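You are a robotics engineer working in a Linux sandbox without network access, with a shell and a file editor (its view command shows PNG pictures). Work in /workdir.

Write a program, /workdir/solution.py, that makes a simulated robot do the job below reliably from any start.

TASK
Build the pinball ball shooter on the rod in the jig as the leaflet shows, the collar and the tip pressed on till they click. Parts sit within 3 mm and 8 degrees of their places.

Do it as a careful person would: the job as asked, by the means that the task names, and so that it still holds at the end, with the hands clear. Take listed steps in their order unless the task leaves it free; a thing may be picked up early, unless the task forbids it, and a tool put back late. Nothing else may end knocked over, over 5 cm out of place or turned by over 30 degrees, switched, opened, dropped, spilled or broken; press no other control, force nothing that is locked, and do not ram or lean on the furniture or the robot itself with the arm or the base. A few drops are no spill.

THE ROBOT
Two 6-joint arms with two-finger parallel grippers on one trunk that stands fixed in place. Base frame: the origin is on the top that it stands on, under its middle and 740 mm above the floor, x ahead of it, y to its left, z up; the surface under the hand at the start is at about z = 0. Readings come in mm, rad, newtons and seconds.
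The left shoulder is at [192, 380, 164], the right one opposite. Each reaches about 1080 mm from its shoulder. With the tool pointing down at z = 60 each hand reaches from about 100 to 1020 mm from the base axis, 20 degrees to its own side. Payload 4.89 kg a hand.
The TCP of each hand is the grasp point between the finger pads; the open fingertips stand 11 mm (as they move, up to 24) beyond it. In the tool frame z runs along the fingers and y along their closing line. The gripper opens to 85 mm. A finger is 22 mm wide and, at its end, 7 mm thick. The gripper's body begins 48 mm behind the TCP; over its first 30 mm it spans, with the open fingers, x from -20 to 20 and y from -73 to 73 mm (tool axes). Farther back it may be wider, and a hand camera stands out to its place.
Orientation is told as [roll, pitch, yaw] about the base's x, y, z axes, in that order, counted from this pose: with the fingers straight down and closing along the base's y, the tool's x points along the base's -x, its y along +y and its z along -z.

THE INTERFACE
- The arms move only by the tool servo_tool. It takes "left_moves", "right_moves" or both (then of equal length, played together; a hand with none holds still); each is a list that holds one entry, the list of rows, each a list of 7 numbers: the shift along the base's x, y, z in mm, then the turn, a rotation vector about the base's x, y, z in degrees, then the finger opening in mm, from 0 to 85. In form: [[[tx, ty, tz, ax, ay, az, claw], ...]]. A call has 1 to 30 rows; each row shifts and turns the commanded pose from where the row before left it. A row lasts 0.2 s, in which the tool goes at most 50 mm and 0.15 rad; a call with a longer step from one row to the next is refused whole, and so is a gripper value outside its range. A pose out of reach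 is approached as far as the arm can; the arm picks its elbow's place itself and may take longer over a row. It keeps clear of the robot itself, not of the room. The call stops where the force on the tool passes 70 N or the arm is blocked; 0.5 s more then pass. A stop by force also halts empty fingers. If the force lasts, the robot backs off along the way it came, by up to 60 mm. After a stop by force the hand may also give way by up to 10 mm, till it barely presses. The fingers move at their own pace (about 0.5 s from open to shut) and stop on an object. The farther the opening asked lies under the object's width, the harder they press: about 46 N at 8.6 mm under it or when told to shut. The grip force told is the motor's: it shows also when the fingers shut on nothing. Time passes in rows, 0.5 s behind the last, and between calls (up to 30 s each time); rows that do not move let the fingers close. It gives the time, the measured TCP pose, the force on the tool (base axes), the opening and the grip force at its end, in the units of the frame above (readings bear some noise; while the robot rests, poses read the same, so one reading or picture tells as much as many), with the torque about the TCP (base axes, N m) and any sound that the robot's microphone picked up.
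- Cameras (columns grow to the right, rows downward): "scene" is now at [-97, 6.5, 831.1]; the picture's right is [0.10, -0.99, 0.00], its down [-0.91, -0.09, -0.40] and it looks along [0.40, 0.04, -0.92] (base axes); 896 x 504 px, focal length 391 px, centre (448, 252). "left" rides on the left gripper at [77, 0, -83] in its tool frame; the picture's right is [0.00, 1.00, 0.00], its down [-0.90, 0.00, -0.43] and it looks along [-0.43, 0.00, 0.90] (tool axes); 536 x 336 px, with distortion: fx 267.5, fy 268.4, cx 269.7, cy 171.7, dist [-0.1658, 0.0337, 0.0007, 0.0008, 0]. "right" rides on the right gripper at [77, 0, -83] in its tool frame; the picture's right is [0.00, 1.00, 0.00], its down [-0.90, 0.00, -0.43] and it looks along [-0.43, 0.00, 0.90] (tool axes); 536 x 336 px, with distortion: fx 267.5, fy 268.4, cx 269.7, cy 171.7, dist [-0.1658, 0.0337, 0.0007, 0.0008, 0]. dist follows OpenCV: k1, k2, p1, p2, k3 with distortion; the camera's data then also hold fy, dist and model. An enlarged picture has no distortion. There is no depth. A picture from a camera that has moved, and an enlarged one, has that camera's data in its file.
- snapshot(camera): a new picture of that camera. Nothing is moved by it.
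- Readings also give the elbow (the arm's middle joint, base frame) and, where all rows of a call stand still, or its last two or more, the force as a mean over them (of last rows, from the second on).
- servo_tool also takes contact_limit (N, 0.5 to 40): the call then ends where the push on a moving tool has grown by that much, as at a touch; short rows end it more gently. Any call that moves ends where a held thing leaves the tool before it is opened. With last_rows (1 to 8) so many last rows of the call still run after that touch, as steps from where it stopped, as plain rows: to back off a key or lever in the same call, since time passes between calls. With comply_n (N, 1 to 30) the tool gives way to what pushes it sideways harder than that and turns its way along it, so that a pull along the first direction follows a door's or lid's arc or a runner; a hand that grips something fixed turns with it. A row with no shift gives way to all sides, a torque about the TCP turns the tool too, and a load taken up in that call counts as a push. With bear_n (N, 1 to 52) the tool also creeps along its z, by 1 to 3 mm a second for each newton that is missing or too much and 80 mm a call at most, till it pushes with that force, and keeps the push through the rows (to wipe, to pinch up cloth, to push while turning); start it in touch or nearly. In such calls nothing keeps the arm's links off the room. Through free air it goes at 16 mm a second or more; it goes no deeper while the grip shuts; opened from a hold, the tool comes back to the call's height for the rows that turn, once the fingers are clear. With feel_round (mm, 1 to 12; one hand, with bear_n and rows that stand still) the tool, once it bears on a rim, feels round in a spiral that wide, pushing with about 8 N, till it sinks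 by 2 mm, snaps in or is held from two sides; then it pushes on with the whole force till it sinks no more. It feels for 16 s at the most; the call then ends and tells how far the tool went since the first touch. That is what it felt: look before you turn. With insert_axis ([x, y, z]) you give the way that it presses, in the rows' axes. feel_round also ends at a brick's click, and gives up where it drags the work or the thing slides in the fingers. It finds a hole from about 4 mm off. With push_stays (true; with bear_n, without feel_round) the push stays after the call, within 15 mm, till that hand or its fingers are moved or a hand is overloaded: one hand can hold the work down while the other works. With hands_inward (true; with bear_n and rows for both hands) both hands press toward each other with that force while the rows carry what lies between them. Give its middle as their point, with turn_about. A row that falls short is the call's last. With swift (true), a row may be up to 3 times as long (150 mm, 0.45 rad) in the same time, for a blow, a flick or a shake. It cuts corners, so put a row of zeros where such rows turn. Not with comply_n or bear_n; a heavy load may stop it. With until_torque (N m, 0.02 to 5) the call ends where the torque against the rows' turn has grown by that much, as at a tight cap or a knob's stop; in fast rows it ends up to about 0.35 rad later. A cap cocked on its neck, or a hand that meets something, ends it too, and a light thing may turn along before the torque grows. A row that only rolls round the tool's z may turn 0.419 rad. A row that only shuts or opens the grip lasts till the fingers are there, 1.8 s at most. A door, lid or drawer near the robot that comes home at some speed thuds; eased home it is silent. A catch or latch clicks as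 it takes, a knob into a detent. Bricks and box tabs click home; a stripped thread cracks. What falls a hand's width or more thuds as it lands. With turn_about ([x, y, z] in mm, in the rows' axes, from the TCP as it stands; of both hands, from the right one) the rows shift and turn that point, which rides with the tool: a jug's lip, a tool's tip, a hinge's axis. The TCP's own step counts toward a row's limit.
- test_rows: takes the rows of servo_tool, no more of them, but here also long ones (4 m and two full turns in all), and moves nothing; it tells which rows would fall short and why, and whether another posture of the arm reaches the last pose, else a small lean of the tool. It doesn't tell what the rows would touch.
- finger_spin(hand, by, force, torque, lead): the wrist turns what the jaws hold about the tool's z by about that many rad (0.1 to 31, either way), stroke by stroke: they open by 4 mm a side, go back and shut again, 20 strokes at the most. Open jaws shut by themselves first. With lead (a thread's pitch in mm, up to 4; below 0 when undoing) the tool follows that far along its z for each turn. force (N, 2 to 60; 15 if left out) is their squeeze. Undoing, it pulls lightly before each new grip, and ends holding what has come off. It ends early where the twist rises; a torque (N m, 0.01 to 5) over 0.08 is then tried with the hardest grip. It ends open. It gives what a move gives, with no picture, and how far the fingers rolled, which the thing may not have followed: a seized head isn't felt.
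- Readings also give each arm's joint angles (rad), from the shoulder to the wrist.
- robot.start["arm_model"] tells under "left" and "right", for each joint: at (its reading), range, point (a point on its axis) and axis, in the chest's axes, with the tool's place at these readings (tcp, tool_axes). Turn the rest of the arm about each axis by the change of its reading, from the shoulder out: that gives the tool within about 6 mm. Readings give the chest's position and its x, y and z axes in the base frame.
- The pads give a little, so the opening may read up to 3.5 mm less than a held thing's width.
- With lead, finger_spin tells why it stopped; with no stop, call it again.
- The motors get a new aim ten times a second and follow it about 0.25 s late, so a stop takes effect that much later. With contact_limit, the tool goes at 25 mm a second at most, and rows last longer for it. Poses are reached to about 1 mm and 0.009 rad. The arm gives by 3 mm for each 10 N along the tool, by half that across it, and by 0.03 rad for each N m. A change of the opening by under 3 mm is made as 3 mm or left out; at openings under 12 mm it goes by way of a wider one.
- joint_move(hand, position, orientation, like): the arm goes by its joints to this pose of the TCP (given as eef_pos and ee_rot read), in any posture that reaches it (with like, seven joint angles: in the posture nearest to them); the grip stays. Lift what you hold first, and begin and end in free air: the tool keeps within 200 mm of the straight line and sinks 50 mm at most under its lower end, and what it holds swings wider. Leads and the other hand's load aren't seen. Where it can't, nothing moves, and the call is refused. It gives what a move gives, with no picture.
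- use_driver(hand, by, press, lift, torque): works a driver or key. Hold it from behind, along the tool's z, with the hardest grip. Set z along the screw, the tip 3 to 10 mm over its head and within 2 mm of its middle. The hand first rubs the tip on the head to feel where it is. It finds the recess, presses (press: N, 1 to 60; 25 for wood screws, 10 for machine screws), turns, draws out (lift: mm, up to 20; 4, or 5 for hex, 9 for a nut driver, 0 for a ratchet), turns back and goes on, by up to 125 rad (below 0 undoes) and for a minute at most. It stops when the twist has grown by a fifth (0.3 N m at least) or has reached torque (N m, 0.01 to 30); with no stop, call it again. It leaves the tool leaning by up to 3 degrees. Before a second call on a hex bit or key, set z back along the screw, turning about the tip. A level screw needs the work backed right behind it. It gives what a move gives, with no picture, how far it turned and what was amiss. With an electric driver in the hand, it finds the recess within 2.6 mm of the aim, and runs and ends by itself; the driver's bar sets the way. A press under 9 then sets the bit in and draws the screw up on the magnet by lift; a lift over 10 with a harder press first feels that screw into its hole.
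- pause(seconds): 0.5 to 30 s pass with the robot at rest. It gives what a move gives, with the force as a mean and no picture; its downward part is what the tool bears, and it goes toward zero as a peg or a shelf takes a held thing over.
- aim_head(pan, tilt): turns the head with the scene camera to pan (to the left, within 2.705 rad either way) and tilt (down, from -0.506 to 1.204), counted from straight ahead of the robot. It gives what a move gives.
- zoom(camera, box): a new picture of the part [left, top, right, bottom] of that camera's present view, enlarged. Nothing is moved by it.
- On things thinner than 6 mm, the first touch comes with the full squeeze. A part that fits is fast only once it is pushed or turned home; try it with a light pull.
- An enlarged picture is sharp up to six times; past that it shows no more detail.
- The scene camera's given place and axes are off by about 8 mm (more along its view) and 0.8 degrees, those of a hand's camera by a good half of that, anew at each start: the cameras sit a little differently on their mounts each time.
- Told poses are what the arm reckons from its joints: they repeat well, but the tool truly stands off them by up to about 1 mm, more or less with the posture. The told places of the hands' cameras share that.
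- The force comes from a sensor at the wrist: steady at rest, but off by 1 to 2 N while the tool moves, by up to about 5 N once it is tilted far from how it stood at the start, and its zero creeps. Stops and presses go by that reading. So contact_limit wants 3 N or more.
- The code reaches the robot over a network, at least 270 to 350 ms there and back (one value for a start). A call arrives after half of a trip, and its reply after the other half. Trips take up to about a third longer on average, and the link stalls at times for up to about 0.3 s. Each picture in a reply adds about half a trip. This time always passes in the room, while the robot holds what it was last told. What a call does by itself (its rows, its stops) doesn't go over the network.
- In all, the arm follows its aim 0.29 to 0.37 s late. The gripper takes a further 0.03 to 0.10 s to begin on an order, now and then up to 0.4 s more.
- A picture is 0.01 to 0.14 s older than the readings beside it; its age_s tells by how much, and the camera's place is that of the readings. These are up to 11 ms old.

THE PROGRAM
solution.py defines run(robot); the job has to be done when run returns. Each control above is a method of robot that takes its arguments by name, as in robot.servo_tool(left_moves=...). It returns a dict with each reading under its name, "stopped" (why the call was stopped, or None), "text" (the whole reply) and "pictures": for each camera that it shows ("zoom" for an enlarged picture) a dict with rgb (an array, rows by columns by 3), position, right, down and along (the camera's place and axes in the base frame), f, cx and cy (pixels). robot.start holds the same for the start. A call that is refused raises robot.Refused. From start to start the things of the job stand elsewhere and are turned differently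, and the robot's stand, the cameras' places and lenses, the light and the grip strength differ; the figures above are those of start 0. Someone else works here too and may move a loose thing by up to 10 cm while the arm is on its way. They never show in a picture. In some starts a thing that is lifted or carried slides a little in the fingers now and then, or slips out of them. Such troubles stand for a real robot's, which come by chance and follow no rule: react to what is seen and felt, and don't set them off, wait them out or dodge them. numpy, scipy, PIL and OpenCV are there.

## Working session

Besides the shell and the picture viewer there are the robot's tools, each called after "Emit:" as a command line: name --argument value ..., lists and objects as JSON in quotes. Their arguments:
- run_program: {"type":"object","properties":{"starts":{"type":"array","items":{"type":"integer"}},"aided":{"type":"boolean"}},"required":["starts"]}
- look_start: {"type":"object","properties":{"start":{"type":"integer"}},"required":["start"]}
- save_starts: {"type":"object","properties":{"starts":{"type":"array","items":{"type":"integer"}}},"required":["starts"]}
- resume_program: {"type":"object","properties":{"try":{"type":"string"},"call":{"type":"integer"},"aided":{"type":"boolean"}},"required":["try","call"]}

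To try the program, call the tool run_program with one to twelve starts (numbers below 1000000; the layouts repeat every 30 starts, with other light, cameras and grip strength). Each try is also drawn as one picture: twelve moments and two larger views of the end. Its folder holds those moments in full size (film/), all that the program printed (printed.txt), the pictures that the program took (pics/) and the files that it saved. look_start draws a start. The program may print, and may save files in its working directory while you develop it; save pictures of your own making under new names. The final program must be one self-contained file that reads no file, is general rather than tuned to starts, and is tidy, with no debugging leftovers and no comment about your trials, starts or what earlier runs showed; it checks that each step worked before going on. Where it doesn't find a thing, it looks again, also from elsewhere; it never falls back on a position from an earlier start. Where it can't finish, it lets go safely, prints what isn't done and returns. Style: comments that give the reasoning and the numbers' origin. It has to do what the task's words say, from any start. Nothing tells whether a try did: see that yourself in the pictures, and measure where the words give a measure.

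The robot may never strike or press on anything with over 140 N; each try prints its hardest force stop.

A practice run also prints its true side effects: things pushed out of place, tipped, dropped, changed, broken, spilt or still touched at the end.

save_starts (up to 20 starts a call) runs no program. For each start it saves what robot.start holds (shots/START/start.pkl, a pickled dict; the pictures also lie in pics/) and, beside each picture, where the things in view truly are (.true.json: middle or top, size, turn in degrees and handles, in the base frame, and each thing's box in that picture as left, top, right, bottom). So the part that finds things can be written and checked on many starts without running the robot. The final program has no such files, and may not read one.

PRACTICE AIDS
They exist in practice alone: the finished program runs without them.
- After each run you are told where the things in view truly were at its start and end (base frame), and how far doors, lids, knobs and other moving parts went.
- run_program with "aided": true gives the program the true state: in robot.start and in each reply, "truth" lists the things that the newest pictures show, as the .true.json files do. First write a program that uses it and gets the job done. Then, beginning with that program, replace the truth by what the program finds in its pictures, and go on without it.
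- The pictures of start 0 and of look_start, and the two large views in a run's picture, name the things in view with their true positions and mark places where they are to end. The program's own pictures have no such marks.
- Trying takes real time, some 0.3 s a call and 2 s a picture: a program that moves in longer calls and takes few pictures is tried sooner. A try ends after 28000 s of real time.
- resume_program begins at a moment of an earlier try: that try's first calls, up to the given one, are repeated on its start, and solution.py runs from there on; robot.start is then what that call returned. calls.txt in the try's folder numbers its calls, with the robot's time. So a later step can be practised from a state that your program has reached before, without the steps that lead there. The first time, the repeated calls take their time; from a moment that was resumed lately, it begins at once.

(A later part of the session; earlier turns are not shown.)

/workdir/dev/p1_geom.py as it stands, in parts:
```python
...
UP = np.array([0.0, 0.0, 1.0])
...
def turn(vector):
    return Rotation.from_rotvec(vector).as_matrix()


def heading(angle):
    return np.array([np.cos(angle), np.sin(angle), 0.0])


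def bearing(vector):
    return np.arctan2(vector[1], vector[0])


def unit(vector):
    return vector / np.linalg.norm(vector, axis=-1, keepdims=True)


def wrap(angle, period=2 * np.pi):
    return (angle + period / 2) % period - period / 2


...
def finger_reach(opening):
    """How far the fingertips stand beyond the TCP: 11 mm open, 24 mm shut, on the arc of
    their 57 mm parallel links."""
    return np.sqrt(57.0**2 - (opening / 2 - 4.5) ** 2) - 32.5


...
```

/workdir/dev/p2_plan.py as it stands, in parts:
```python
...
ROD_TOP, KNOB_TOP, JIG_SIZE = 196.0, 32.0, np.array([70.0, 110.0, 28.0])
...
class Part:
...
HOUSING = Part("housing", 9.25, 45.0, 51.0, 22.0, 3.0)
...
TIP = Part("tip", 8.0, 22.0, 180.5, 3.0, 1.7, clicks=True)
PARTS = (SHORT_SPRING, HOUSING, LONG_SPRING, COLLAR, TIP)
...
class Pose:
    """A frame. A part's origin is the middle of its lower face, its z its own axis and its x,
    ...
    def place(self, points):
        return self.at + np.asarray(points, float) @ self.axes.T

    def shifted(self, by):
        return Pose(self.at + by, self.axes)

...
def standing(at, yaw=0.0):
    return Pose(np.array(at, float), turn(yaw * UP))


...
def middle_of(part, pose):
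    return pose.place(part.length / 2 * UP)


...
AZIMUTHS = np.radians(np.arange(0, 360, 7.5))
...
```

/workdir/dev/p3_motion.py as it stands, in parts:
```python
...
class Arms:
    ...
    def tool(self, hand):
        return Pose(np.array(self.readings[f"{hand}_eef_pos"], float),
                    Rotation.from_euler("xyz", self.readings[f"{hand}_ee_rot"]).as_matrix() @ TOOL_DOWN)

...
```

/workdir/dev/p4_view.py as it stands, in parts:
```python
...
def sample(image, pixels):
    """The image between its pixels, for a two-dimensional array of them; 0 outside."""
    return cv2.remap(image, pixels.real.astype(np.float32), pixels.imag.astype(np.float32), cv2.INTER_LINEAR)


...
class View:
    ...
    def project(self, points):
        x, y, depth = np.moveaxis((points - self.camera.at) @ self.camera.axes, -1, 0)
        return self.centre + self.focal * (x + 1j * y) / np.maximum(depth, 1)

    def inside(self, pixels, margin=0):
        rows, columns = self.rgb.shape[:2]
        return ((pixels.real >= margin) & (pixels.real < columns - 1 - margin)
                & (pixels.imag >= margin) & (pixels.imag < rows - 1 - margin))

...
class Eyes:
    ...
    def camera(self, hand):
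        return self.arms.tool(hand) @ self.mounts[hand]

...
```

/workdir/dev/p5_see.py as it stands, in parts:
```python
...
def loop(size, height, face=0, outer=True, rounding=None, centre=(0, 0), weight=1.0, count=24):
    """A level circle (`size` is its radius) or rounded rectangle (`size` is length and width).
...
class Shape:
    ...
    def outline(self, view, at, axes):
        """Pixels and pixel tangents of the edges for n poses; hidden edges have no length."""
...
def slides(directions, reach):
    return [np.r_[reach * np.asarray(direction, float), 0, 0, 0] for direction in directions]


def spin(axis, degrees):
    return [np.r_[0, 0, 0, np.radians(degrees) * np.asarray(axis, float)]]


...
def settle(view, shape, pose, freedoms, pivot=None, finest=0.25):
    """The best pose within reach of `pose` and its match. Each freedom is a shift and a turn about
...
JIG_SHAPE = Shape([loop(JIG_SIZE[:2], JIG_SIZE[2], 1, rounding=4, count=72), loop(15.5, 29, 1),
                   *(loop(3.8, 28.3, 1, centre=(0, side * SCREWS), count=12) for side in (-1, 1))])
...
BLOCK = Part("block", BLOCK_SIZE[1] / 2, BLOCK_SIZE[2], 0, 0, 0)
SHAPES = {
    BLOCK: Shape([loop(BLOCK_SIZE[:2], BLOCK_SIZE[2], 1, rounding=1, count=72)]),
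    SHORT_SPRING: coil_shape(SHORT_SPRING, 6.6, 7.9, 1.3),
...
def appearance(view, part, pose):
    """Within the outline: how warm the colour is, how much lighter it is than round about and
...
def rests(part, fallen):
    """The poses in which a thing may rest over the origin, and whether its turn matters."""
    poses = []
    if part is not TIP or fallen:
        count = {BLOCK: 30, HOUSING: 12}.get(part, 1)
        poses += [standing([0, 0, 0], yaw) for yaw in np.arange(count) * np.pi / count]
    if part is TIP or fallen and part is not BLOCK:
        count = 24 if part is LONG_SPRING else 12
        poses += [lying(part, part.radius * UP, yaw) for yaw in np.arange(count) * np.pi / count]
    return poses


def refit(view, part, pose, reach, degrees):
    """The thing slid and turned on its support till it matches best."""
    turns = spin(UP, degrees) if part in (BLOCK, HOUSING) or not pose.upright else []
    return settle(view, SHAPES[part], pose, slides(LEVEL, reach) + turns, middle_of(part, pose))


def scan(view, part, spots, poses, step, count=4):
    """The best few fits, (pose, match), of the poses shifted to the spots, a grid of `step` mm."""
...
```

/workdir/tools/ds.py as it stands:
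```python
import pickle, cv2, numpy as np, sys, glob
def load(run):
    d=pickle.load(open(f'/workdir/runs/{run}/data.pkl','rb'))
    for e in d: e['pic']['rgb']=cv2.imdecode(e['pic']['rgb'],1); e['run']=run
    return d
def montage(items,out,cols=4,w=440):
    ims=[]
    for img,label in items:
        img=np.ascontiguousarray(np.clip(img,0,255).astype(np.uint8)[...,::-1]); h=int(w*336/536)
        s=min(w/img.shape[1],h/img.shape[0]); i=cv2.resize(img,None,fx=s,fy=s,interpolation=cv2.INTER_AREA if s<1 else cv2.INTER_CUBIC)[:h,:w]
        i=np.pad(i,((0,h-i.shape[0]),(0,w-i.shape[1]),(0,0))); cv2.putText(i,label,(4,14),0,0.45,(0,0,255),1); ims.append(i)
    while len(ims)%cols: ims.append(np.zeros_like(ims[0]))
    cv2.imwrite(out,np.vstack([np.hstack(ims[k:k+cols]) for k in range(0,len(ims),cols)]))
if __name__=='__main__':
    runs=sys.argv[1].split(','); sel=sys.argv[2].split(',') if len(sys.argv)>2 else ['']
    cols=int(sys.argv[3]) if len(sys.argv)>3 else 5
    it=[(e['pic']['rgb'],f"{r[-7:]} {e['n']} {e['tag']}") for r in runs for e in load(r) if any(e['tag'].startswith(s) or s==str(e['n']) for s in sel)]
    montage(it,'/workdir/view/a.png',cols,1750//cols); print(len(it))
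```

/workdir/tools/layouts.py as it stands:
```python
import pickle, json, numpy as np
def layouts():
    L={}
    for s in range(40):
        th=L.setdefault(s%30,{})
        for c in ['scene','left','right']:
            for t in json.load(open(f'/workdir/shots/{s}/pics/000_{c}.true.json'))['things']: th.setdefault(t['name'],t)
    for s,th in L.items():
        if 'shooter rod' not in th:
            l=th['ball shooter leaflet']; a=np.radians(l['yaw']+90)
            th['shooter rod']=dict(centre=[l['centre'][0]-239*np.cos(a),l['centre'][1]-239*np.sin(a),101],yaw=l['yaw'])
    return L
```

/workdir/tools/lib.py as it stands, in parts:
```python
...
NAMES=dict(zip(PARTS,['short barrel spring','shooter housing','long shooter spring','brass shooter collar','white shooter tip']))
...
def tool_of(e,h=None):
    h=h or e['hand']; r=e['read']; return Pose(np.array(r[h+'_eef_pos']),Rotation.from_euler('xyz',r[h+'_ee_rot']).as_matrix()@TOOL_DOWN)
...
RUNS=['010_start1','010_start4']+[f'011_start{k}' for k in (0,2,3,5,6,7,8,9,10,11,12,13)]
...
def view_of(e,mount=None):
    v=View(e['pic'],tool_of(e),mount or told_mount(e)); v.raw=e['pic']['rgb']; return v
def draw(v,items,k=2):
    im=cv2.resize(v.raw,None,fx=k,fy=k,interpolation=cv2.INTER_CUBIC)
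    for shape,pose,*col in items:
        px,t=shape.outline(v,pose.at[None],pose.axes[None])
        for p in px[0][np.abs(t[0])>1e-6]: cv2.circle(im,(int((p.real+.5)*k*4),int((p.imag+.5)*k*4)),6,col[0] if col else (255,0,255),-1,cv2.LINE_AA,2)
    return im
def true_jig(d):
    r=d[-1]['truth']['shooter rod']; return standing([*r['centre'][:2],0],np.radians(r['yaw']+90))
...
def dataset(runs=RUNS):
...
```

View /workdir/view/a.png

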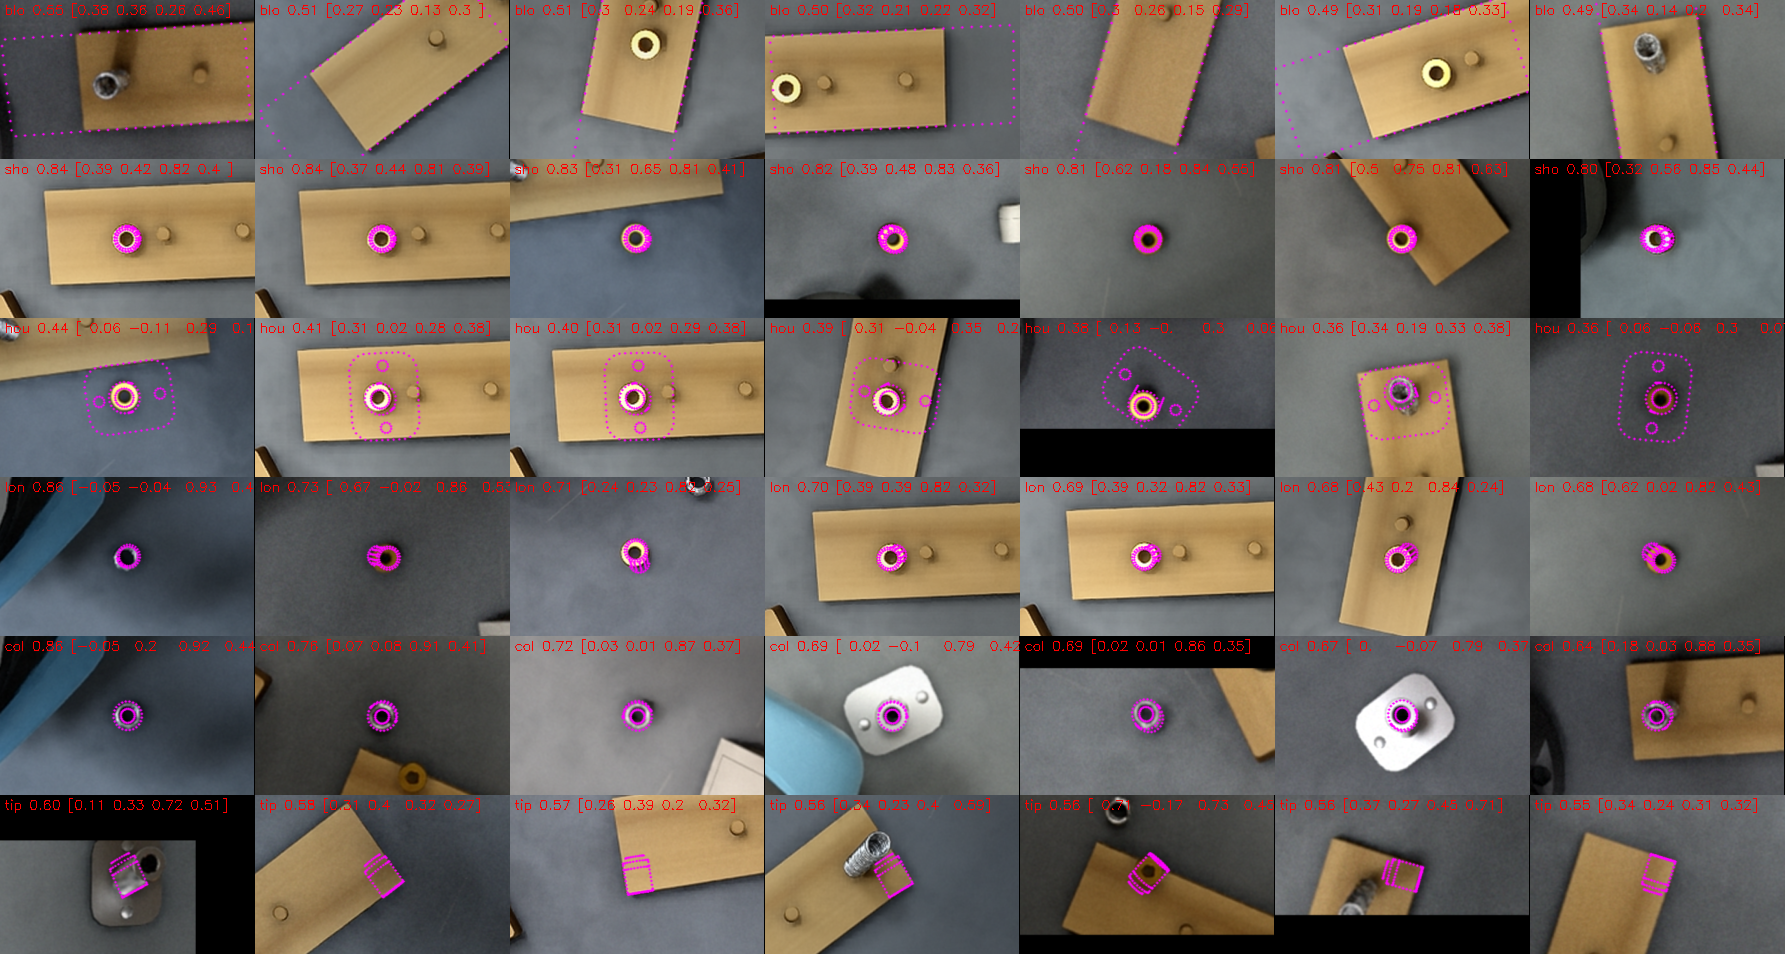

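```bash
cd /workdir && cat > /tmp/q.py <<'E'
exec(open('/workdir/tools/lib.py').read())
from collections import defaultdict
R=defaultdict(list); it=[]
for e in dataset():
    k=e['tag'].split()[0]
    if k in('lifted','atrod') and NAMES[e['part']] in e['now']:
        p=e['part']; v=view_of(e,e['mount']); tool=tool_of(e); t=tool@Pose(*e['held'])
        y=tool.axes[:,1]; z=t.axes[:,2]; x=np.cross(y,z)
        if abs(y@z)>.5: continue
        pivot=tool.place([0,0,finger_reach(2*p.radius)-8])
        q,s=settle(v,SHAPES[p],t,slides([x],5)+slides([z],6)+slides([y],1),pivot)
        q2,s2=settle(v,SHAPES[p],t,slides([x],5)+slides([z],6)+slides([y],1)+spin(y,8),pivot)
        tr=np.array(e['truth'][NAMES[p]]['centre'])-middle_of(p,t)
        A=np.array([x,y,z]); d=A@(middle_of(p,q)-middle_of(p,t)); d2=A@(q2.at-t.at); tilt=np.degrees(np.arcsin(q2.axes[:,2]@x))
        R[p.name,k].append([s,*d,*(d-A@tr),s2,d2[0],tilt])
        if k=='atrod' and (p is TIP or abs((d-A@tr)[0])>1.2): 
            print(e['run'],p.name,round(s,2),d,'true',A@tr,e['truth'][NAMES[p]]['tilt'],'|',round(s2,2),d2,round(tilt,1)); it.append((draw(v,[(SHAPES[p],q),(SHAPES[p],q2,(0,255,0))]),f"{e['run']} {s:.2f} {s2:.2f}"))
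for k in sorted(R):
    A=np.array(R[k]); print(k,len(A)); print('   min',A.min(0),'\n   med',np.median(A,0),'\n   max',A.max(0))
montage(it,'view/a.png',4,440)
E
time python /tmp/q.py
```

```text
010_start4 tip 0.55 [0.48 0.26 0.29] true [-0.28 -0.07 -1.07] 0 | 0.57 [-1.5   0.15 -5.34] -8.0
011_start0 tip 0.42 [-0.11 -0.75  0.  ] true [ 1.31 -0.24 -0.08] 3 | 0.43 [-0.04 -0.74 -0.32] -2.0
011_start6 tip 0.46 [-2.83  0.49 -2.83] true [-0.36 -0.53  0.09] 0 | 0.48 [-3.79  0.38 -5.3 ] -3.2
011_start8 short spring 0.67 [-2.03  0.95 -6.  ] true [-0.67  0.31 -0.01] 0 | 0.78 [-3.68  0.54 -6.08] 7.8
011_start8 tip 0.47 [-0.48  0.05  0.  ] true [ 0.1  -0.38  0.19] 0 | 0.53 [-4.06  0.07 -1.82] 4.3
011_start9 tip 0.4 [-4.44  0.99 -6.  ] true [ 2.69 -0.82  0.51] 2 | 0.53 [-2.35  0.14 -1.71] 7.6
011_start11 tip 0.47 [-3.03  0.18 -5.9 ] true [-0.09  0.01  0.58] 0 | 0.46 [-2.85 -0.12 -6.25] -6.1
011_start12 short spring 0.58 [-2.24 -0.08  6.  ] true [-0.48 -0.47 -0.  ] 1 | 0.67 [ 3.39 -0.04 -5.53] -8.0
011_start13 tip 0.5 [-1.4   0.09 -1.32] true [ 0.15  0.11 -0.22] 0 | 0.5 [-5.77 -0.01 -3.78] 4.1
('collar', 'atrod') 10
   min [ 0.76 -0.42 -0.09 -5.57 -0.42 -0.76 -5.48  0.8  -1.4  -7.77] 
   med [ 0.9  -0.15  0.15 -3.73 -0.04  0.24 -4.09  0.92  0.47 -3.68] 
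   max [ 0.96  0.45  0.92 -1.82  0.7   0.66 -1.81  0.95  1.69  6.92]
('collar', 'lifted') 10
   min [ 0.8  -0.49 -0.06 -5.5  -0.48 -0.36 -5.42  0.83 -1.41 -6.74] 
   med [ 0.93 -0.16  0.15 -3.72 -0.02  0.31 -4.02  0.94  0.29 -2.85] 
   max [ 0.98  0.36  0.99 -1.19  0.86  0.83 -1.61  0.98  1.74  6.87]
('housing', 'atrod') 12
   min [ 0.35 -0.48 -0.08 -3.87 -0.33 -0.31 -2.21  0.44 -1.   -0.2 ] 
   med [ 0.57 -0.05  0.21 -1.09  0.11  0.28 -0.89  0.58 -0.14  0.2 ] 
   max [0.65 0.66 1.   1.91 0.97 0.81 2.01 0.66 0.17 2.42]
('housing', 'lifted') 12
   min [ 0.48 -0.58 -0.28 -2.25 -0.75 -0.61 -2.44  0.48 -0.56 -0.26] 
   med [ 0.57 -0.15  0.23 -0.7  -0.16  0.01 -0.65  0.59 -0.12  0.06] 
   max [0.65 0.5  0.97 1.06 0.3  1.49 1.16 0.65 0.11 0.73]
('long spring', 'atrod') 11
   min [ 0.51 -1.15 -0.45 -6.   -1.09 -0.86 -6.04  0.59 -9.29 -8.  ] 
   med [ 0.77 -0.06  0.06  2.31  0.    0.2   2.31  0.8  -2.44  1.11] 
   max [0.84 0.95 0.99 5.52 0.89 1.17 5.   0.85 9.26 8.  ]
('long spring', 'lifted') 11
   min [ 0.57 -1.15 -0.25  0.92 -0.99 -0.86  1.02  0.53 -7.85 -8.  ] 
   med [ 0.83  0.03  0.14  3.27 -0.47  0.46  3.37  0.86 -2.86  2.46] 
   max [0.92 0.38 1.   5.52 0.68 0.98 4.94 0.92 8.93 6.8 ]
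('short spring', 'atrod') 12
   min [ 0.58 -2.24 -0.54 -6.   -1.77 -0.39 -6.4   0.67 -3.68 -8.  ] 
   med [ 0.76 -0.69  0.22 -3.44 -0.67  0.19 -3.28  0.78 -0.41  2.16] 
   max [0.82 1.9  0.95 6.   1.02 1.38 6.   0.84 3.39 7.84]
('short spring', 'lifted') 12
   min [ 0.48 -1.85 -0.88 -6.   -1.85 -0.87 -6.3   0.46 -2.8  -7.81] 
   med [ 0.76 -0.2  -0.   -6.   -0.05  0.31 -5.8   0.77 -0.82  3.42] 
   max [ 0.8   0.68  0.95 -0.74  0.72  1.2  -0.94  0.81  4.73  8.  ]
('tip', 'atrod') 7
   min [ 0.4  -4.44 -0.75 -6.   -7.13 -0.51 -6.51  0.43 -5.77 -8.  ] 
   med [ 0.47 -1.4   0.18 -1.32 -1.55  0.33 -1.1   0.5  -2.85 -2.01] 
   max [ 0.55  0.48  0.99  0.29  0.76  1.81  1.35  0.57 -0.04  7.59]
('tip', 'lifted') 7
   min [ 0.35 -3.84 -0.78 -5.19 -3.64 -0.31 -4.6   0.37 -6.41 -7.06] 
   med [ 0.37 -1.71 -0.31 -2.11 -1.58  0.12 -2.27  0.41 -1.08  2.94] 
   max [0.42 0.96 0.32 0.81 1.05 0.8  2.05 0.47 0.38 7.59]
real	0m23.281s
user	0m34.133s
sys	0m1.842s
```

View /workdir/view/a.png

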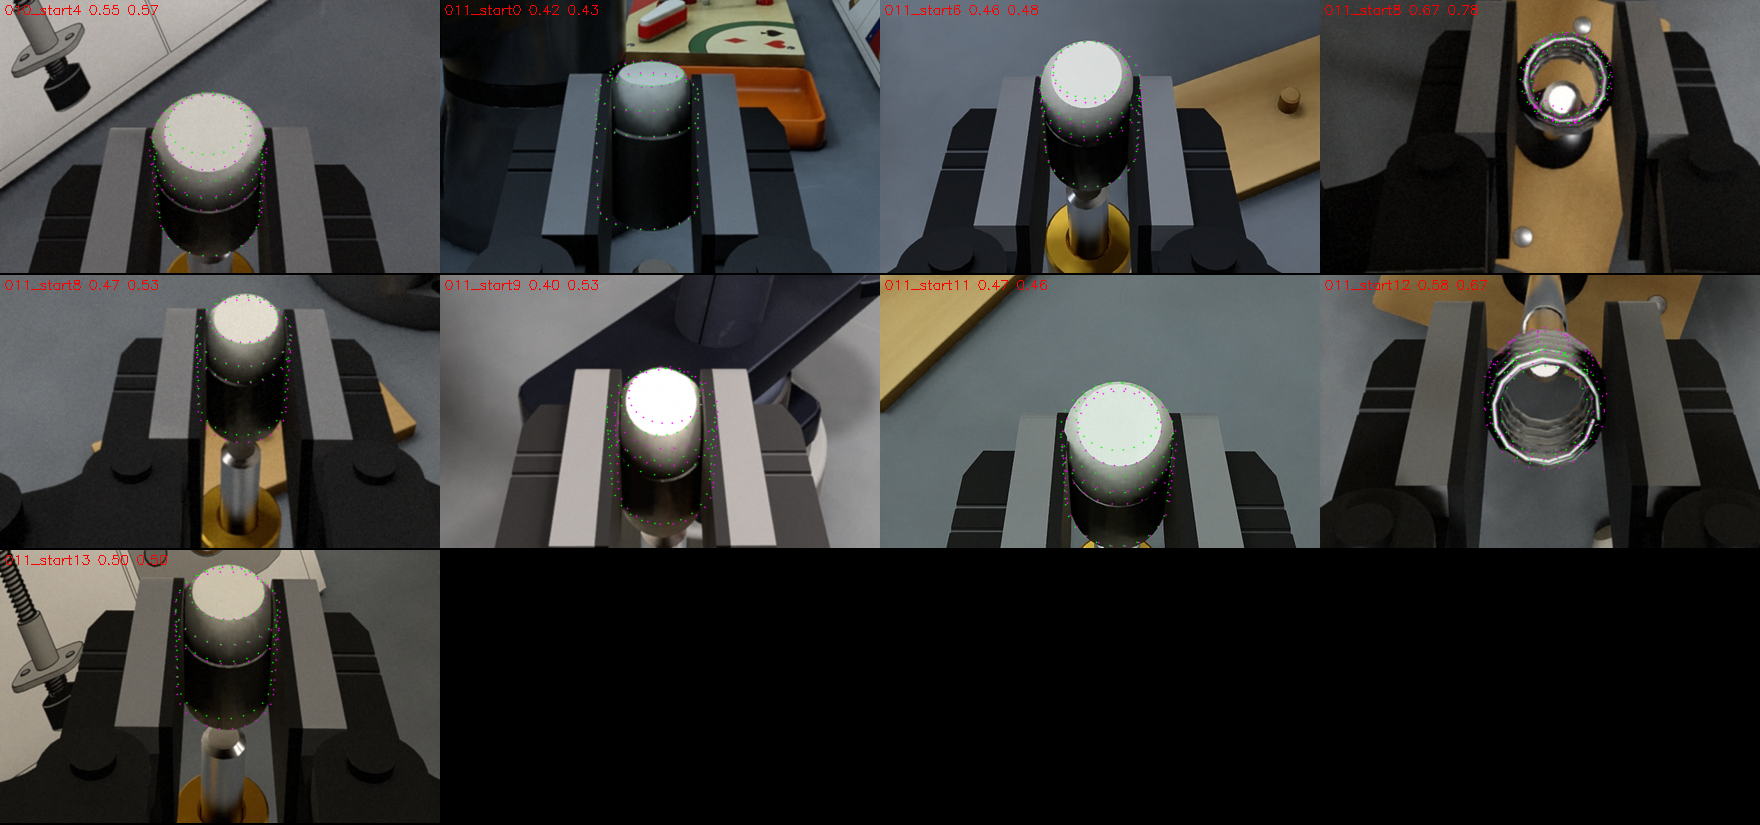

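```bash
cd /workdir && cat > /tmp/q.py <<'E'
exec(open('/workdir/tools/lib.py').read())
from collections import defaultdict
R=defaultdict(list); it=[]
for e in dataset():
    k=e['tag'].split()[0]
    if k in('atrod',) and NAMES[e['part']] in e['now']:
        p=e['part']; v=view_of(e,e['mount']); tool=tool_of(e); t=tool@Pose(*e['held'])
        y=tool.axes[:,1]; z=t.axes[:,2]; x=np.cross(y,z)
        q,s=settle(v,SHAPES[p],t,slides([x],5)+slides([y],1))
        # truth relative to the rod, against ours relative to our jig
        tr=(np.array(e['truth'][NAMES[p]]['centre'])-true_jig(e['d']).at)-(middle_of(p,t)-e['jig'].at)
        off=np.degrees(np.arccos(unit(v.camera.at-middle_of(p,t))@z))
        R[p.name].append(f"({off:.0f}d {s:.2f} m{(q.at-t.at)@x:+.1f} t{tr@x:+.1f},{tr@y:+.1f},{tr@z:+.0f})")
    if k=='onrod':
        p=e['part']; v=view_of(e,e['mount']); jig=e['jig']; t=standing(jig.place(p.seat*UP),bearing(jig.axes[:,1]))
        q,s=settle(v,SHAPES[p],t.shifted(10*UP),slides([UP],16)+slides([v.camera.axes[:,0]],2)+(spin(UP,25) if p is HOUSING else []))
        tt=e['truth'][NAMES[p]]
        # the same test for the next part, which isn't there yet
        nx=PARTS[min(PARTS.index(p)+1,4)]; _,s2=settle(v,SHAPES[nx],standing(jig.place((nx.seat+10)*UP),bearing(jig.axes[:,1])),slides([UP],16)+slides([v.camera.axes[:,0]],2))
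        R['on '+p.name].append(f"({s:.2f} z{q.at[2]-tt['foot_top_z'][0]:+.1f}"+(f" a{np.degrees(wrap(bearing(q.axes[:,0])-np.radians(tt['yaw']),np.pi)):+.1f}" if p is HOUSING else '')+(f" nx{s2:.2f}" if nx is not p else '')+f" {appearance(v,p,q)[[0,2]]})")
for k in sorted(R): print(k,' '.join(R[k]))
E
time python /tmp/q.py
```

```text
collar (7d 0.82 m-0.4 t-0.6,+0.7,+1) (2d 0.92 m-0.7 t-1.7,-0.0,-0) (1d 0.80 m-0.3 t-0.3,+0.2,+0) (1d 0.84 m+0.2 t+0.6,-0.6,+0) (2d 0.79 m-0.1 t+0.1,+0.1,-0) (22d 0.75 m-0.3 t-0.5,-0.6,-0) (8d 0.81 m-0.3 t-0.9,+1.0,+0) (14d 0.81 m-0.8 t-0.1,+0.4,-0) (3d 0.80 m-0.4 t-0.8,-0.8,-0) (3d 0.86 m+0.2 t+0.2,-0.3,+0)
housing (7d 0.56 m+0.1 t+0.1,-0.3,+0) (2d 0.54 m-0.1 t-1.7,+0.2,-0) (0d 0.66 m-0.2 t+0.1,+0.4,+0) (1d 0.66 m+0.2 t+0.6,+0.2,+1) (1d 0.56 m+0.1 t-0.2,-0.7,-0) (2d 0.58 m-0.2 t-0.4,+0.7,+0) (4d 0.48 m+0.0 t+0.4,-0.2,+0) (0d 0.53 m-0.1 t+0.6,+0.4,-0) (1d 0.54 m-0.5 t-0.5,+0.4,+0) (3d 0.57 m+0.4 t-0.7,-0.7,+1) (1d 0.32 m+0.4 t+0.1,-0.5,-4) (4d 0.55 m-0.1 t-0.2,+0.4,+1)
long spring (7d 0.52 m-0.7 t+0.1,-0.4,+1) (2d 0.77 m-0.7 t-1.1,-1.2,+1) (1d 0.71 m+0.0 t+0.8,+0.5,+0) (15d 0.55 m+0.4 t-0.3,-1.1,-0) (1d 0.78 m-0.2 t-0.6,+0.1,+1) (2d 0.74 m-0.3 t+0.7,+0.7,+0) (4d 0.70 m-0.3 t-0.1,+0.6,+0) (1d 0.78 m-0.1 t+0.2,+0.6,+0) (1d 0.73 m-0.1 t-0.2,-0.1,-0) (3d 0.76 m-0.4 t-0.7,-0.0,+1) (3d 0.75 m-0.1 t-0.3,+0.0,+0)
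on collar (0.62 z+1.1 nx0.20 [0.72 0.51]) (0.56 z-0.1 nx0.09 [0.73 0.52]) (0.51 z+0.9 nx0.12 [0.74 0.53]) (0.64 z+0.6 nx0.08 [0.74 0.53]) (0.57 z+0.0 nx0.15 [0.68 0.47]) (0.51 z+1.2 nx0.13 [0.7 0.5]) (0.62 z+0.8 nx0.19 [0.7 0.5]) (0.53 z+1.7 nx0.15 [0.71 0.5 ]) (0.60 z-0.1 nx0.15 [0.7  0.48]) (0.57 z+0.8 nx0.13 [0.69 0.48]) (0.57 z+0.6 nx0.21 [0.75 0.54]) (0.55 z-0.3 nx0.09 [0.74 0.55]) (0.62 z+1.3 nx0.29 [0.73 0.5 ]) (0.54 z+0.7 nx0.09 [0.73 0.56]) (0.58 z-0.7 nx0.12 [0.74 0.53]) (0.58 z-0.7 nx0.13 [0.74 0.5 ]) (0.57 z-0.1 nx0.14 [0.73 0.47]) (0.60 z+0.8 nx0.20 [0.72 0.47]) (0.56 z+0.2 nx0.10 [0.76 0.5 ]) (0.56 z+0.5 nx0.13 [0.77 0.5 ])
on housing (0.46 z-1.3 a-0.2 nx-0.04 [0.05 0.29]) (0.60 z+0.3 a-0.3 nx-0.00 [0.07 0.33]) (0.40 z-0.3 a+0.2 nx0.02 [0.04 0.31]) (0.50 z+0.7 a+0.1 nx-0.01 [0.08 0.33]) (0.40 z-0.4 a-0.9 nx0.06 [0.12 0.31]) (0.56 z-0.2 a+1.1 nx0.01 [0.01 0.32]) (0.53 z-0.3 a-1.3 nx0.01 [0.09 0.35]) (0.47 z+0.2 a-0.4 nx0.01 [0.15 0.29]) (0.58 z-0.8 a-0.7 nx0.02 [0.09 0.32]) (0.47 z-0.3 a+1.4 nx0.00 [0.1  0.29]) (0.55 z-0.1 a-0.7 nx0.01 [0.07 0.3 ]) (0.52 z-0.1 a-0.7 nx0.01 [0.14 0.32])
on long spring (0.37 z-0.2 nx-0.01 [0.03 0.82]) (0.42 z-0.7 nx0.03 [0.04 0.8 ]) (0.36 z-0.3 nx0.05 [-0.05  0.76]) (0.32 z+1.3 nx-0.04 [0.01 0.83]) (0.37 z-1.6 nx0.02 [0.04 0.8 ]) (0.34 z-0.7 nx0.02 [0.   0.78]) (0.33 z-0.4 nx0.04 [0.06 0.77]) (0.48 z+0.7 nx0.09 [0.08 0.77]) (0.38 z-5.4 nx-0.02 [0.05 0.82]) (0.37 z-0.3 nx0.02 [0.02 0.81]) (0.34 z-1.3 nx0.06 [0.1  0.82])
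on short spring (0.54 z-0.8 nx0.05 [0.21 0.75]) (0.53 z+0.3 nx0.07 [0.26 0.73]) (0.43 z-1.0 nx0.10 [0.09 0.76]) (0.57 z+1.2 nx0.05 [0.19 0.76]) (0.58 z-1.0 nx0.11 [0.21 0.73]) (0.55 z-0.1 nx0.05 [0.18 0.75]) (0.52 z+0.4 nx0.07 [0.27 0.72]) (0.55 z+0.2 nx0.07 [0.27 0.69]) (0.52 z+0.2 nx0.07 [0.26 0.73]) (0.55 z-0.2 nx0.08 [0.23 0.72]) (0.46 z-0.8 nx0.07 [0.22 0.71]) (0.48 z-0.4 nx0.07 [0.33 0.74])
on tip (0.59 z+0.5 [0.09 0.22]) (0.62 z+1.1 [0.07 0.17]) (0.74 z+0.5 [-0.02  0.2 ]) (0.65 z+2.4 [-0.    0.27]) (0.53 z+0.5 [0.04 0.2 ]) (0.67 z+1.9 [0.04 0.26]) (0.63 z+0.5 [0.1 0.2]) (0.60 z+0.6 [0.07 0.2 ]) (0.61 z+0.8 [0.13 0.22]) (0.54 z+1.7 [0.11 0.18]) (0.66 z+0.1 [0.05 0.17]) (0.71 z+1.6 [0.06 0.21]) (0.63 z+0.1 [0.17 0.22]) (0.62 z+1.1 [0.14 0.21])
short spring (6d 0.71 m-0.5 t-0.2,+0.0,+1) (1d 0.73 m-0.3 t-0.9,+0.8,-0) (0d 0.60 m+0.3 t-0.2,-0.1,-0) (1d 0.77 m-0.5 t+0.1,-0.0,+0) (2d 0.77 m+0.2 t+0.6,+0.4,+0) (2d 0.68 m+0.6 t-0.0,-0.3,+1) (5d 0.62 m-1.0 t-0.1,+0.5,-0) (0d 0.76 m+2.0 t+1.5,+1.0,+0) (2d 0.77 m-1.1 t-0.7,+0.0,+0) (3d 0.79 m-0.6 t-0.6,+0.1,-0) (14d 0.54 m-0.4 t-0.8,-0.2,-0) (4d 0.72 m-1.3 t-0.7,-0.6,-1)
tip (29d 0.55 m+0.4 t+0.8,+0.8,-1) (65d 0.42 m-0.1 t+1.3,-0.1,-0) (32d 0.43 m-0.7 t-0.0,-0.7,+0) (44d 0.47 m-0.5 t-0.5,-0.4,+0) (39d 0.39 m+1.7 t+2.5,+0.5,+1) (27d 0.44 m-0.7 t-0.3,-0.8,+1) (44d 0.46 m+0.2 t+0.1,+0.2,-0)
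real	0m7.312s
user	0m8.387s
sys	0m0.287s
```

```bash
cd /workdir && python - <<'E'
s=open('dev/p5_see.py').read()
s=s.replace('''SHAPES = {
''','''JIG = Part("jig", JIG_SIZE[0] / 2, JIG_SIZE[2], 0, 0, 0)
SHAPES = {
    JIG: JIG_SHAPE,
''').replace("count = {BLOCK: 30,","count = {JIG: 18, BLOCK: 30,").replace("part in (BLOCK, HOUSING)","part in (JIG, BLOCK, HOUSING)")
s+='''

def jig_guesses(view):
    """Places in a wide view with wood round them and bare table beyond, which the wood-coloured
    floor hasn't, fitted with the jig's outline."""
    spots = np.mgrid[-300:1000:6, -1000:1000:6, 0:1].reshape(3, -1).T.astype(float)
    spots = spots[view.inside(view.project(spots), 8)][:32000]
    ring = np.array([heading(azimuth) for azimuth in AZIMUTHS[::4]])
    wood, table = (np.median(sample(view.warmth, view.project(spots[:, None] + radius * ring + JIG.length * UP)), axis=1)
                   for radius in (26, 80))
    spots = spots[(wood > 0.15) & (wood - table > 0.12)]
    return [pose for pose, _ in scan(view, JIG, spots, rests(JIG, False), 6)] if len(spots) else []


class Sheet(Shape):
    """Printed lines run beside a leaflet's edges, so only a step up to white counts here."""

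    def match(self, view, at, axes, blur=0.0):
        pixels, tangents = self.outline(view, at, axes)
        inward = -1j * tangents / (np.abs(tangents) + 1e-9) * (1.5 + blur)
        steps = sample(view.shade, pixels + inward) - sample(view.shade, pixels - inward)
        return np.mean(np.clip(steps / 0.4, -1, 1) * view.inside(pixels, 3 + blur), axis=1)


SHEET = Sheet([loop((297, 420), 0, 1, outer=False, rounding=1, centre=(148.5, 0), count=120)])


def fit_leaflet(view, jig):
    """The leaflet's lower edge is somewhere about 140 mm beyond the jig, and it leans back by 27 degrees."""
    guess = jig @ Pose(np.array([140.0, 0, 1]), turn([0, np.radians(27 - 90), 0]))
    return settle(view, SHEET, guess, slides(jig.axes.T[:2], 70) + spin(UP, 14))
'''
open('dev/p5_see.py','w').write(s)
E
cat > /tmp/q.py <<'E'
exec(open('/workdir/tools/lib.py').read())
it=[]
for run in RUNS:
  d=load(run); jig=true_jig(d) if 'shooter rod' in d[-1]['truth'] else standing([116,88,0],np.radians(-33))
  for e in d:
    if e['tag']=='wide':
        v=view_of(e); t0=time.time(); G=jig_guesses(v)
        print(run,e['hand'],[(round(np.linalg.norm(g.at-jig.at)),round(float(np.degrees(wrap(bearing(g.axes[:,0])-bearing(jig.axes[:,0]),np.pi)))),round(float(JIG_SHAPE.match(v,g.at[None],g.axes[None])[0]),2)) for g in G],round(time.time()-t0,1))
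for e in dataset():
    if e['tag']=='leaflet':
        v=view_of(e,e['mount']); q,s=fit_leaflet(v,e['jig']); t=e['d'][-1]['truth']['ball shooter leaflet']; a=np.radians(t['yaw']+90); foot=np.array(t['centre'])*[1,1,0]-97*heading(a)
        print(e['run'],round(s,2),(q.at-foot)@turn(a*UP),np.degrees(bearing(q.axes[:,0])-a).round(1)); it.append((draw(v,[(SHEET,q)]),f'{s:.2f}'))
montage(it[:12],'view/a.png',4,440)
E
time python /tmp/q.py
```

```text
010_start1 right [(11, 0, 0.73), (455, 87, 0.47), (165, -22, 0.42), (466, -1, 0.38)] 0.3
010_start4 right [(6, 0, 0.71), (216, 38, 0.47), (381, 30, 0.27), (548, 29, 0.24)] 0.3
011_start0 right [(8, 0, 0.73), (153, 10, 0.41), (388, 29, 0.27), (196, 11, 0.31)] 0.2
011_start2 right [(12, -1, 0.73), (498, -89, 0.49), (511, -1, 0.39), (568, -89, 0.4)] 0.2
011_start3 right [(8, -1, 0.72), (472, -88, 0.44), (540, -88, 0.37), (544, 86, 0.37)] 0.3
011_start3 left [(18, -1, 0.76), (219, -5, 0.36), (399, -51, 0.36), (488, -1, 0.36)] 0.2
011_start3 right [(11, -1, 0.73), (164, -2, 0.41), (495, 2, 0.38), (208, -3, 0.32)] 0.3
011_start3 left [(15, -1, 0.77), (641, -4, 0.52), (500, -1, 0.38), (212, -1, 0.39)] 0.3
011_start3 right [(9, -1, 0.76), (499, 0, 0.41), (485, 89, 0.42), (157, -2, 0.4)] 0.4
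011_start3 left [(12, 1, 0.67), (642, -2, 0.48), (498, -1, 0.38), (504, -2, 0.37)] 0.3
011_start3 right [(383, -89, 0.3), (1069, 70, 0.26), (21, 84, 0.24), (634, -21, 0.23)] 0.2
011_start3 left [(656, -2, 0.51), (514, -2, 0.38), (511, -1, 0.37), (224, 1, 0.39)] 0.4
011_start5 right [(8, -1, 0.76), (494, -11, 0.52), (140, -25, 0.45), (541, -12, 0.24)] 0.2
011_start6 right [(3, 0, 0.74), (142, -21, 0.4), (200, -18, 0.18)] 0.1
011_start7 right [(6, -1, 0.7), (505, 2, 0.5), (740, -5, 0.41), (162, -22, 0.35)] 0.4
011_start8 right [(8, -1, 0.7), (145, -33, 0.32), (191, -90, 0.29), (591, 24, 0.23)] 0.3
011_start9 right [(9, -1, 0.68), (487, 89, 0.48), (558, 87, 0.4), (502, 3, 0.38)] 0.3
011_start10 right [(8, -1, 0.69), (508, -1, 0.54), (234, -74, 0.42), (748, -5, 0.39)] 0.5
011_start11 right [(12, -1, 0.71), (510, -1, 0.48), (219, -20, 0.42), (503, -5, 0.37)] 0.5
011_start12 right [(5, 0, 0.72), (202, 4, 0.34), (391, 29, 0.28), (563, 28, 0.25)] 0.3
011_start13 right [(9, -2, 0.7), (485, 1, 0.45), (631, -2, 0.4), (216, -82, 0.34)] 0.5
010_start1 0.51 [-2.89  1.85  1.  ] -0.6
010_start4 0.59 [ 1.7  -0.21  1.  ] -0.0
011_start0 0.55 [ 3.24 -0.04  1.  ] -0.0
011_start2 0.45 [-3.67  3.02  1.  ] -0.5
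011_start5 0.5 [-2.22  4.07  1.  ] -0.7
011_start6 0.57 [2.66 0.16 1.  ] -0.0
011_start7 0.54 [ 2.99 -0.5   1.  ] -0.0
011_start8 0.56 [ 1.78 -0.21  1.  ] -0.3
011_start9 0.56 [-2.54  2.93  1.  ] -0.8
011_start10 0.51 [ 2.23 -0.8   1.  ] -0.1
011_start11 0.53 [-3.17  3.67  1.  ] -0.5
011_start12 0.51 [3.2  0.34 1.  ] -0.2
011_start13 0.53 [ 2.41 -1.04  1.  ] 0.1
real	0m12.982s
user	0m16.338s
sys	0m0.506s
```

View /workdir/view/a.png

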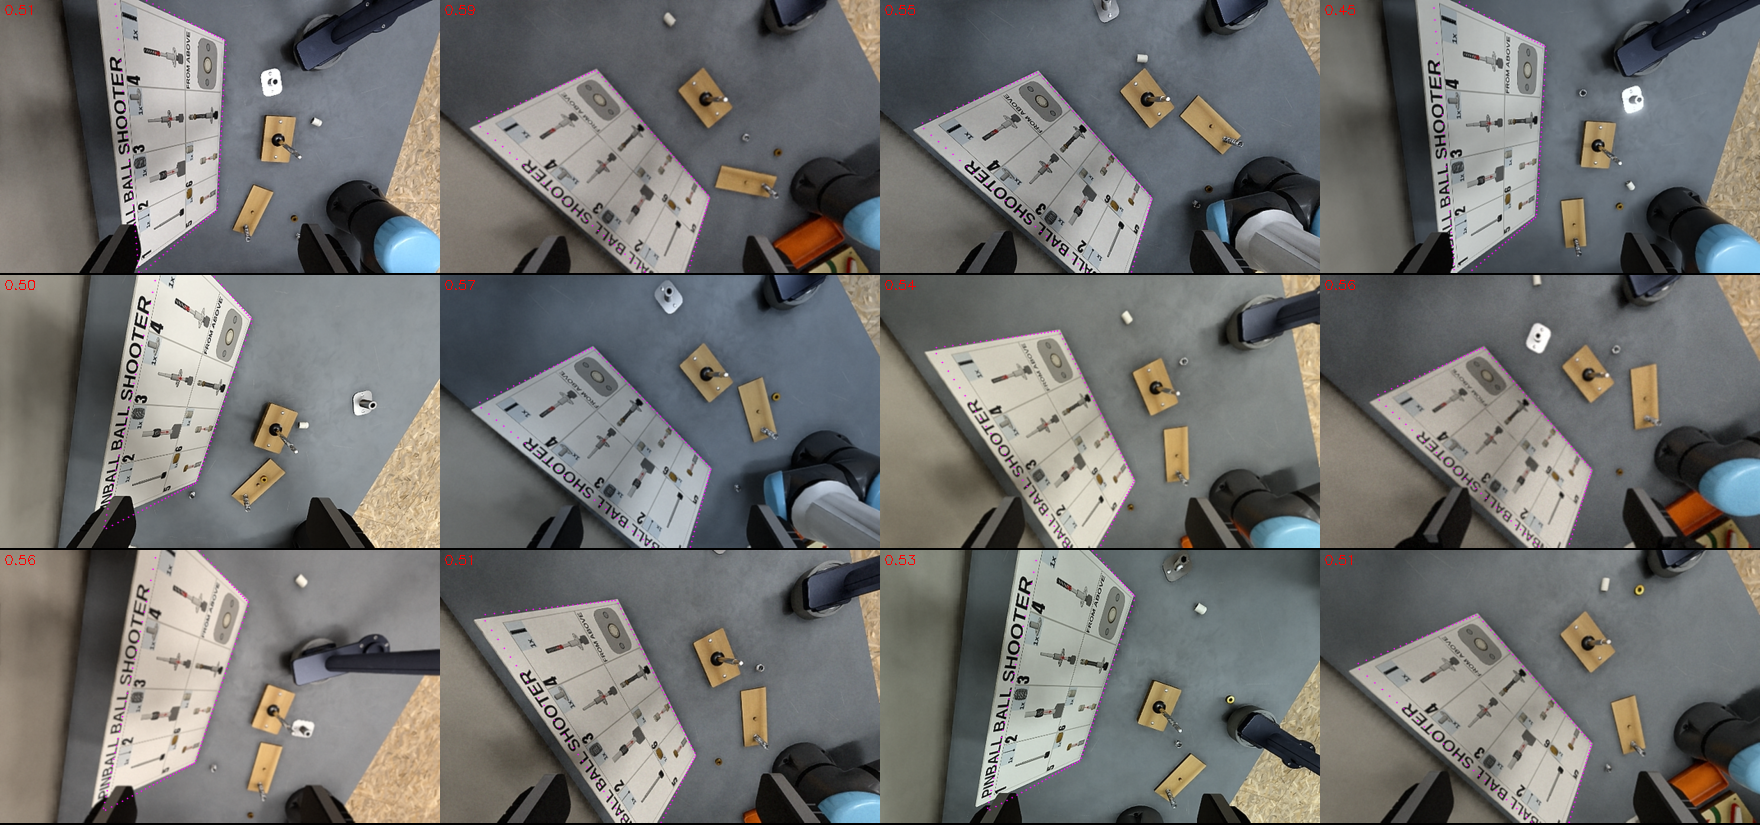

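```bash
cd /workdir && cat > /tmp/q.py <<'E'
exec(open('/workdir/tools/lib.py').read())
V=[]
for e in dataset():
    if e['tag']=='leaflet':
        t=e['d'][-1]['truth']['ball shooter leaflet']; a=np.radians(t['yaw']+90); foot=np.array(t['centre'])*[1,1,0]-97*heading(a)
        V.append((view_of(e,e['mount']),standing(foot,a)))
res=[]
for L in (285,297,305,315,325):
  for lean in (27,29,30,31,33,35,37):
   for W in (420,):
    S=Sheet([loop((L, W), 0, 1, outer=False, rounding=1, centre=(L/2, 0), count=120)])
    F=[settle(v,S,f@Pose(np.array([0,0,1.]),turn([0,np.radians(lean-90),0])),slides(LEVEL,6)+spin(UP,1.5)) for v,f in V]
    res.append((np.mean([s for _,s in F]).round(3),L,lean,W,np.mean([(q.at-f.at)@f.axes for (q,_),(v,f) in zip(F,V)],0),L*np.cos(np.radians(lean))))
for r in sorted(res,key=lambda r:-r[0])[:8]: print(r)
E
time python /tmp/q.py
```

```text
(np.float32(0.819), 305, 30, 420, array([-1.  , -1.01,  1.  ]), np.float64(264.1377481542538))
(np.float32(0.787), 305, 29, 420, array([ 0.9 , -0.97,  1.  ]), np.float64(266.7590106775157))
(np.float32(0.772), 305, 31, 420, array([-2.  ,  0.06,  1.  ]), np.float64(261.43602671414425))
(np.float32(0.706), 285, 29, 420, array([-2.18, -0.28,  1.  ]), np.float64(249.26661653472777))
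(np.float32(0.706), 315, 27, 420, array([1.62, 2.07, 1.  ]), np.float64(280.6670551193359))
(np.float32(0.652), 315, 29, 420, array([-2.57,  1.2 ,  1.  ]), np.float64(275.50520774890964))
(np.float32(0.619), 285, 27, 420, array([ 2.91, -0.38,  1.  ]), np.float64(253.93685939368484))
(np.float32(0.618), 297, 33, 420, array([-2.31, -1.73,  1.  ]), np.float64(249.08515867979094))
real	0m6.545s
user	0m6.415s
sys	0m0.254s
```

```bash
cd /workdir && grep -l test_rows dev/*.py runs/*/calls.txt; grep -h -i -E "fall|short of|posture" runs/*/printed.txt | cut -c1-260 | sort | uniq -c | sort -rn | head -8; grep -n -E "SETBACK|plan|grip|call" runs/011_start2/printed.txt | sed -n 1,60p | cut -c1-220 | tail -32; cat tools/t_r.py
```

```text
5:[30 t=49.2] plan right 40 34.0 0.5 None 0.2
6:[34 t=60.1] grip 17.2 [ 0.4 -0.3  0.8  0.3 -0.3 -0.3]
14:[48 t=92.3] plan right 40 34.5 0.2 None 0.1
15:[52 t=103.7] grip 18.4 [-0.3  0.5 -0.9 -0.3 -0.2  0.3]
19:   call 60 123.8 ['stopped in row 30 (right hand): the force on the tool changed by as much as was asked; the commanded pose now ']
24:[65 t=132.2] plan right 24 30.0 0.9 None 0.2
25:[70 t=146.9] grip 14.0 [ 0.1  0.2 -0.6 -0.3  0.1  0.3]
33:[83 t=171.7] plan right 40 34.0 0.3 None 0.1
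34:[87 t=182.7] grip 18.0 [ 0.5 -0.1  0.5 -0.1 -0.  -0.3]
38:   call 95 197.6 ['stopped in row 7 (right hand): the force on the tool changed by as much as was asked; the commanded pose now l']
43:   call 103 212.8 ['stopped in row 14 (right hand): the force on the tool changed by as much as was asked; the commanded pose now ']
49:   call 108 219.6 ['heard: snap']
53:[111 t=223.2] plan right 0 38.0 1.1 [141.6 305.7   8. ] 0.1
54:[115 t=232.2] grip 0.0 [ 1.8  1.3 17.9  0.3  0.2  0.2]
55:[117 t=235.2] SETBACK wrong width
59:[123 t=242.2] plan right 0 38.0 1.1 [141.6 305.7   8. ] 0.1
60:[127 t=252.3] grip 0.0 [ 2.   1.2 18.5  0.2 -0.3 -0.1]
61:[129 t=255.2] SETBACK wrong width
65:[135 t=262.1] plan right 0 38.0 1.1 [141.6 305.7   8. ] 0.1
66:[139 t=271.2] grip 0.0 [ 1.4 -0.3 15.7 -0.1  0.4 -0. ]
67:[141 t=274.1] SETBACK wrong width
71:[147 t=281.1] plan right 0 38.0 1.1 [141.6 305.7   8. ] 0.1
72:[151 t=290.9] grip 0.0 [ 0.8 -0.6 15.6 -0.1  0.1 -0. ]
73:[153 t=294.0] SETBACK wrong width
77:[159 t=300.8] plan right 0 38.0 1.1 [141.6 305.7   8. ] 0.1
78:[163 t=311.2] grip 0.0 [ 2.1  0.5 18.5  0.1  0.3 -0.1]
79:[165 t=314.1] SETBACK wrong width
exec(open('/workdir/tools/lib.py').read())
for run,n in (('011_start7',34),('011_start5',32)):
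    e=[e for e in load(run) if e['n']==n][0]; room,jig,poses=world(e['truth'],e); pl=Planner(room,jig)
    g=pl.plan(SHORT_SPRING,poses[SHORT_SPRING],['right']); t=g.tool.shifted(hover_height(SHORT_SPRING,poses[SHORT_SPRING])*UP); q=inverse('right',t.at,t.axes)[0]
    print(room.joints,q)
    for op in (85,34):
        cl,_=room.clearances('right',[room.joints['right'],q],op); print(op,cl.min(1),cl.argmin(1),room.route('right',q,op))
    p=room.between(room.joints['right'],q,.1); cl,_=room.clearances('right',p,85); print(cl.min(1).round(),cl.argmin(1))
e=[e for e in load('011_start2') if e['n']==113][0]; room,jig,poses=world(e['truth'],e); T=tool_of(e); print(room.joints,T)
for dz in (0,-23,-41):
    q=inverse('right',T.at+dz*UP,T.axes); c,r,g=bubbles('right',q,38); o,ro=room.idle_arm('right'); d=spacing(c[0],o)-r[:,None]-ro; i=np.unravel_index(d.argmin(),d.shape); print(dz,d.min(),i,c[0][i[0]],o[i[1]],len(r), room.clearances('right',q,38,('tip',),('table',))[0].round())
```

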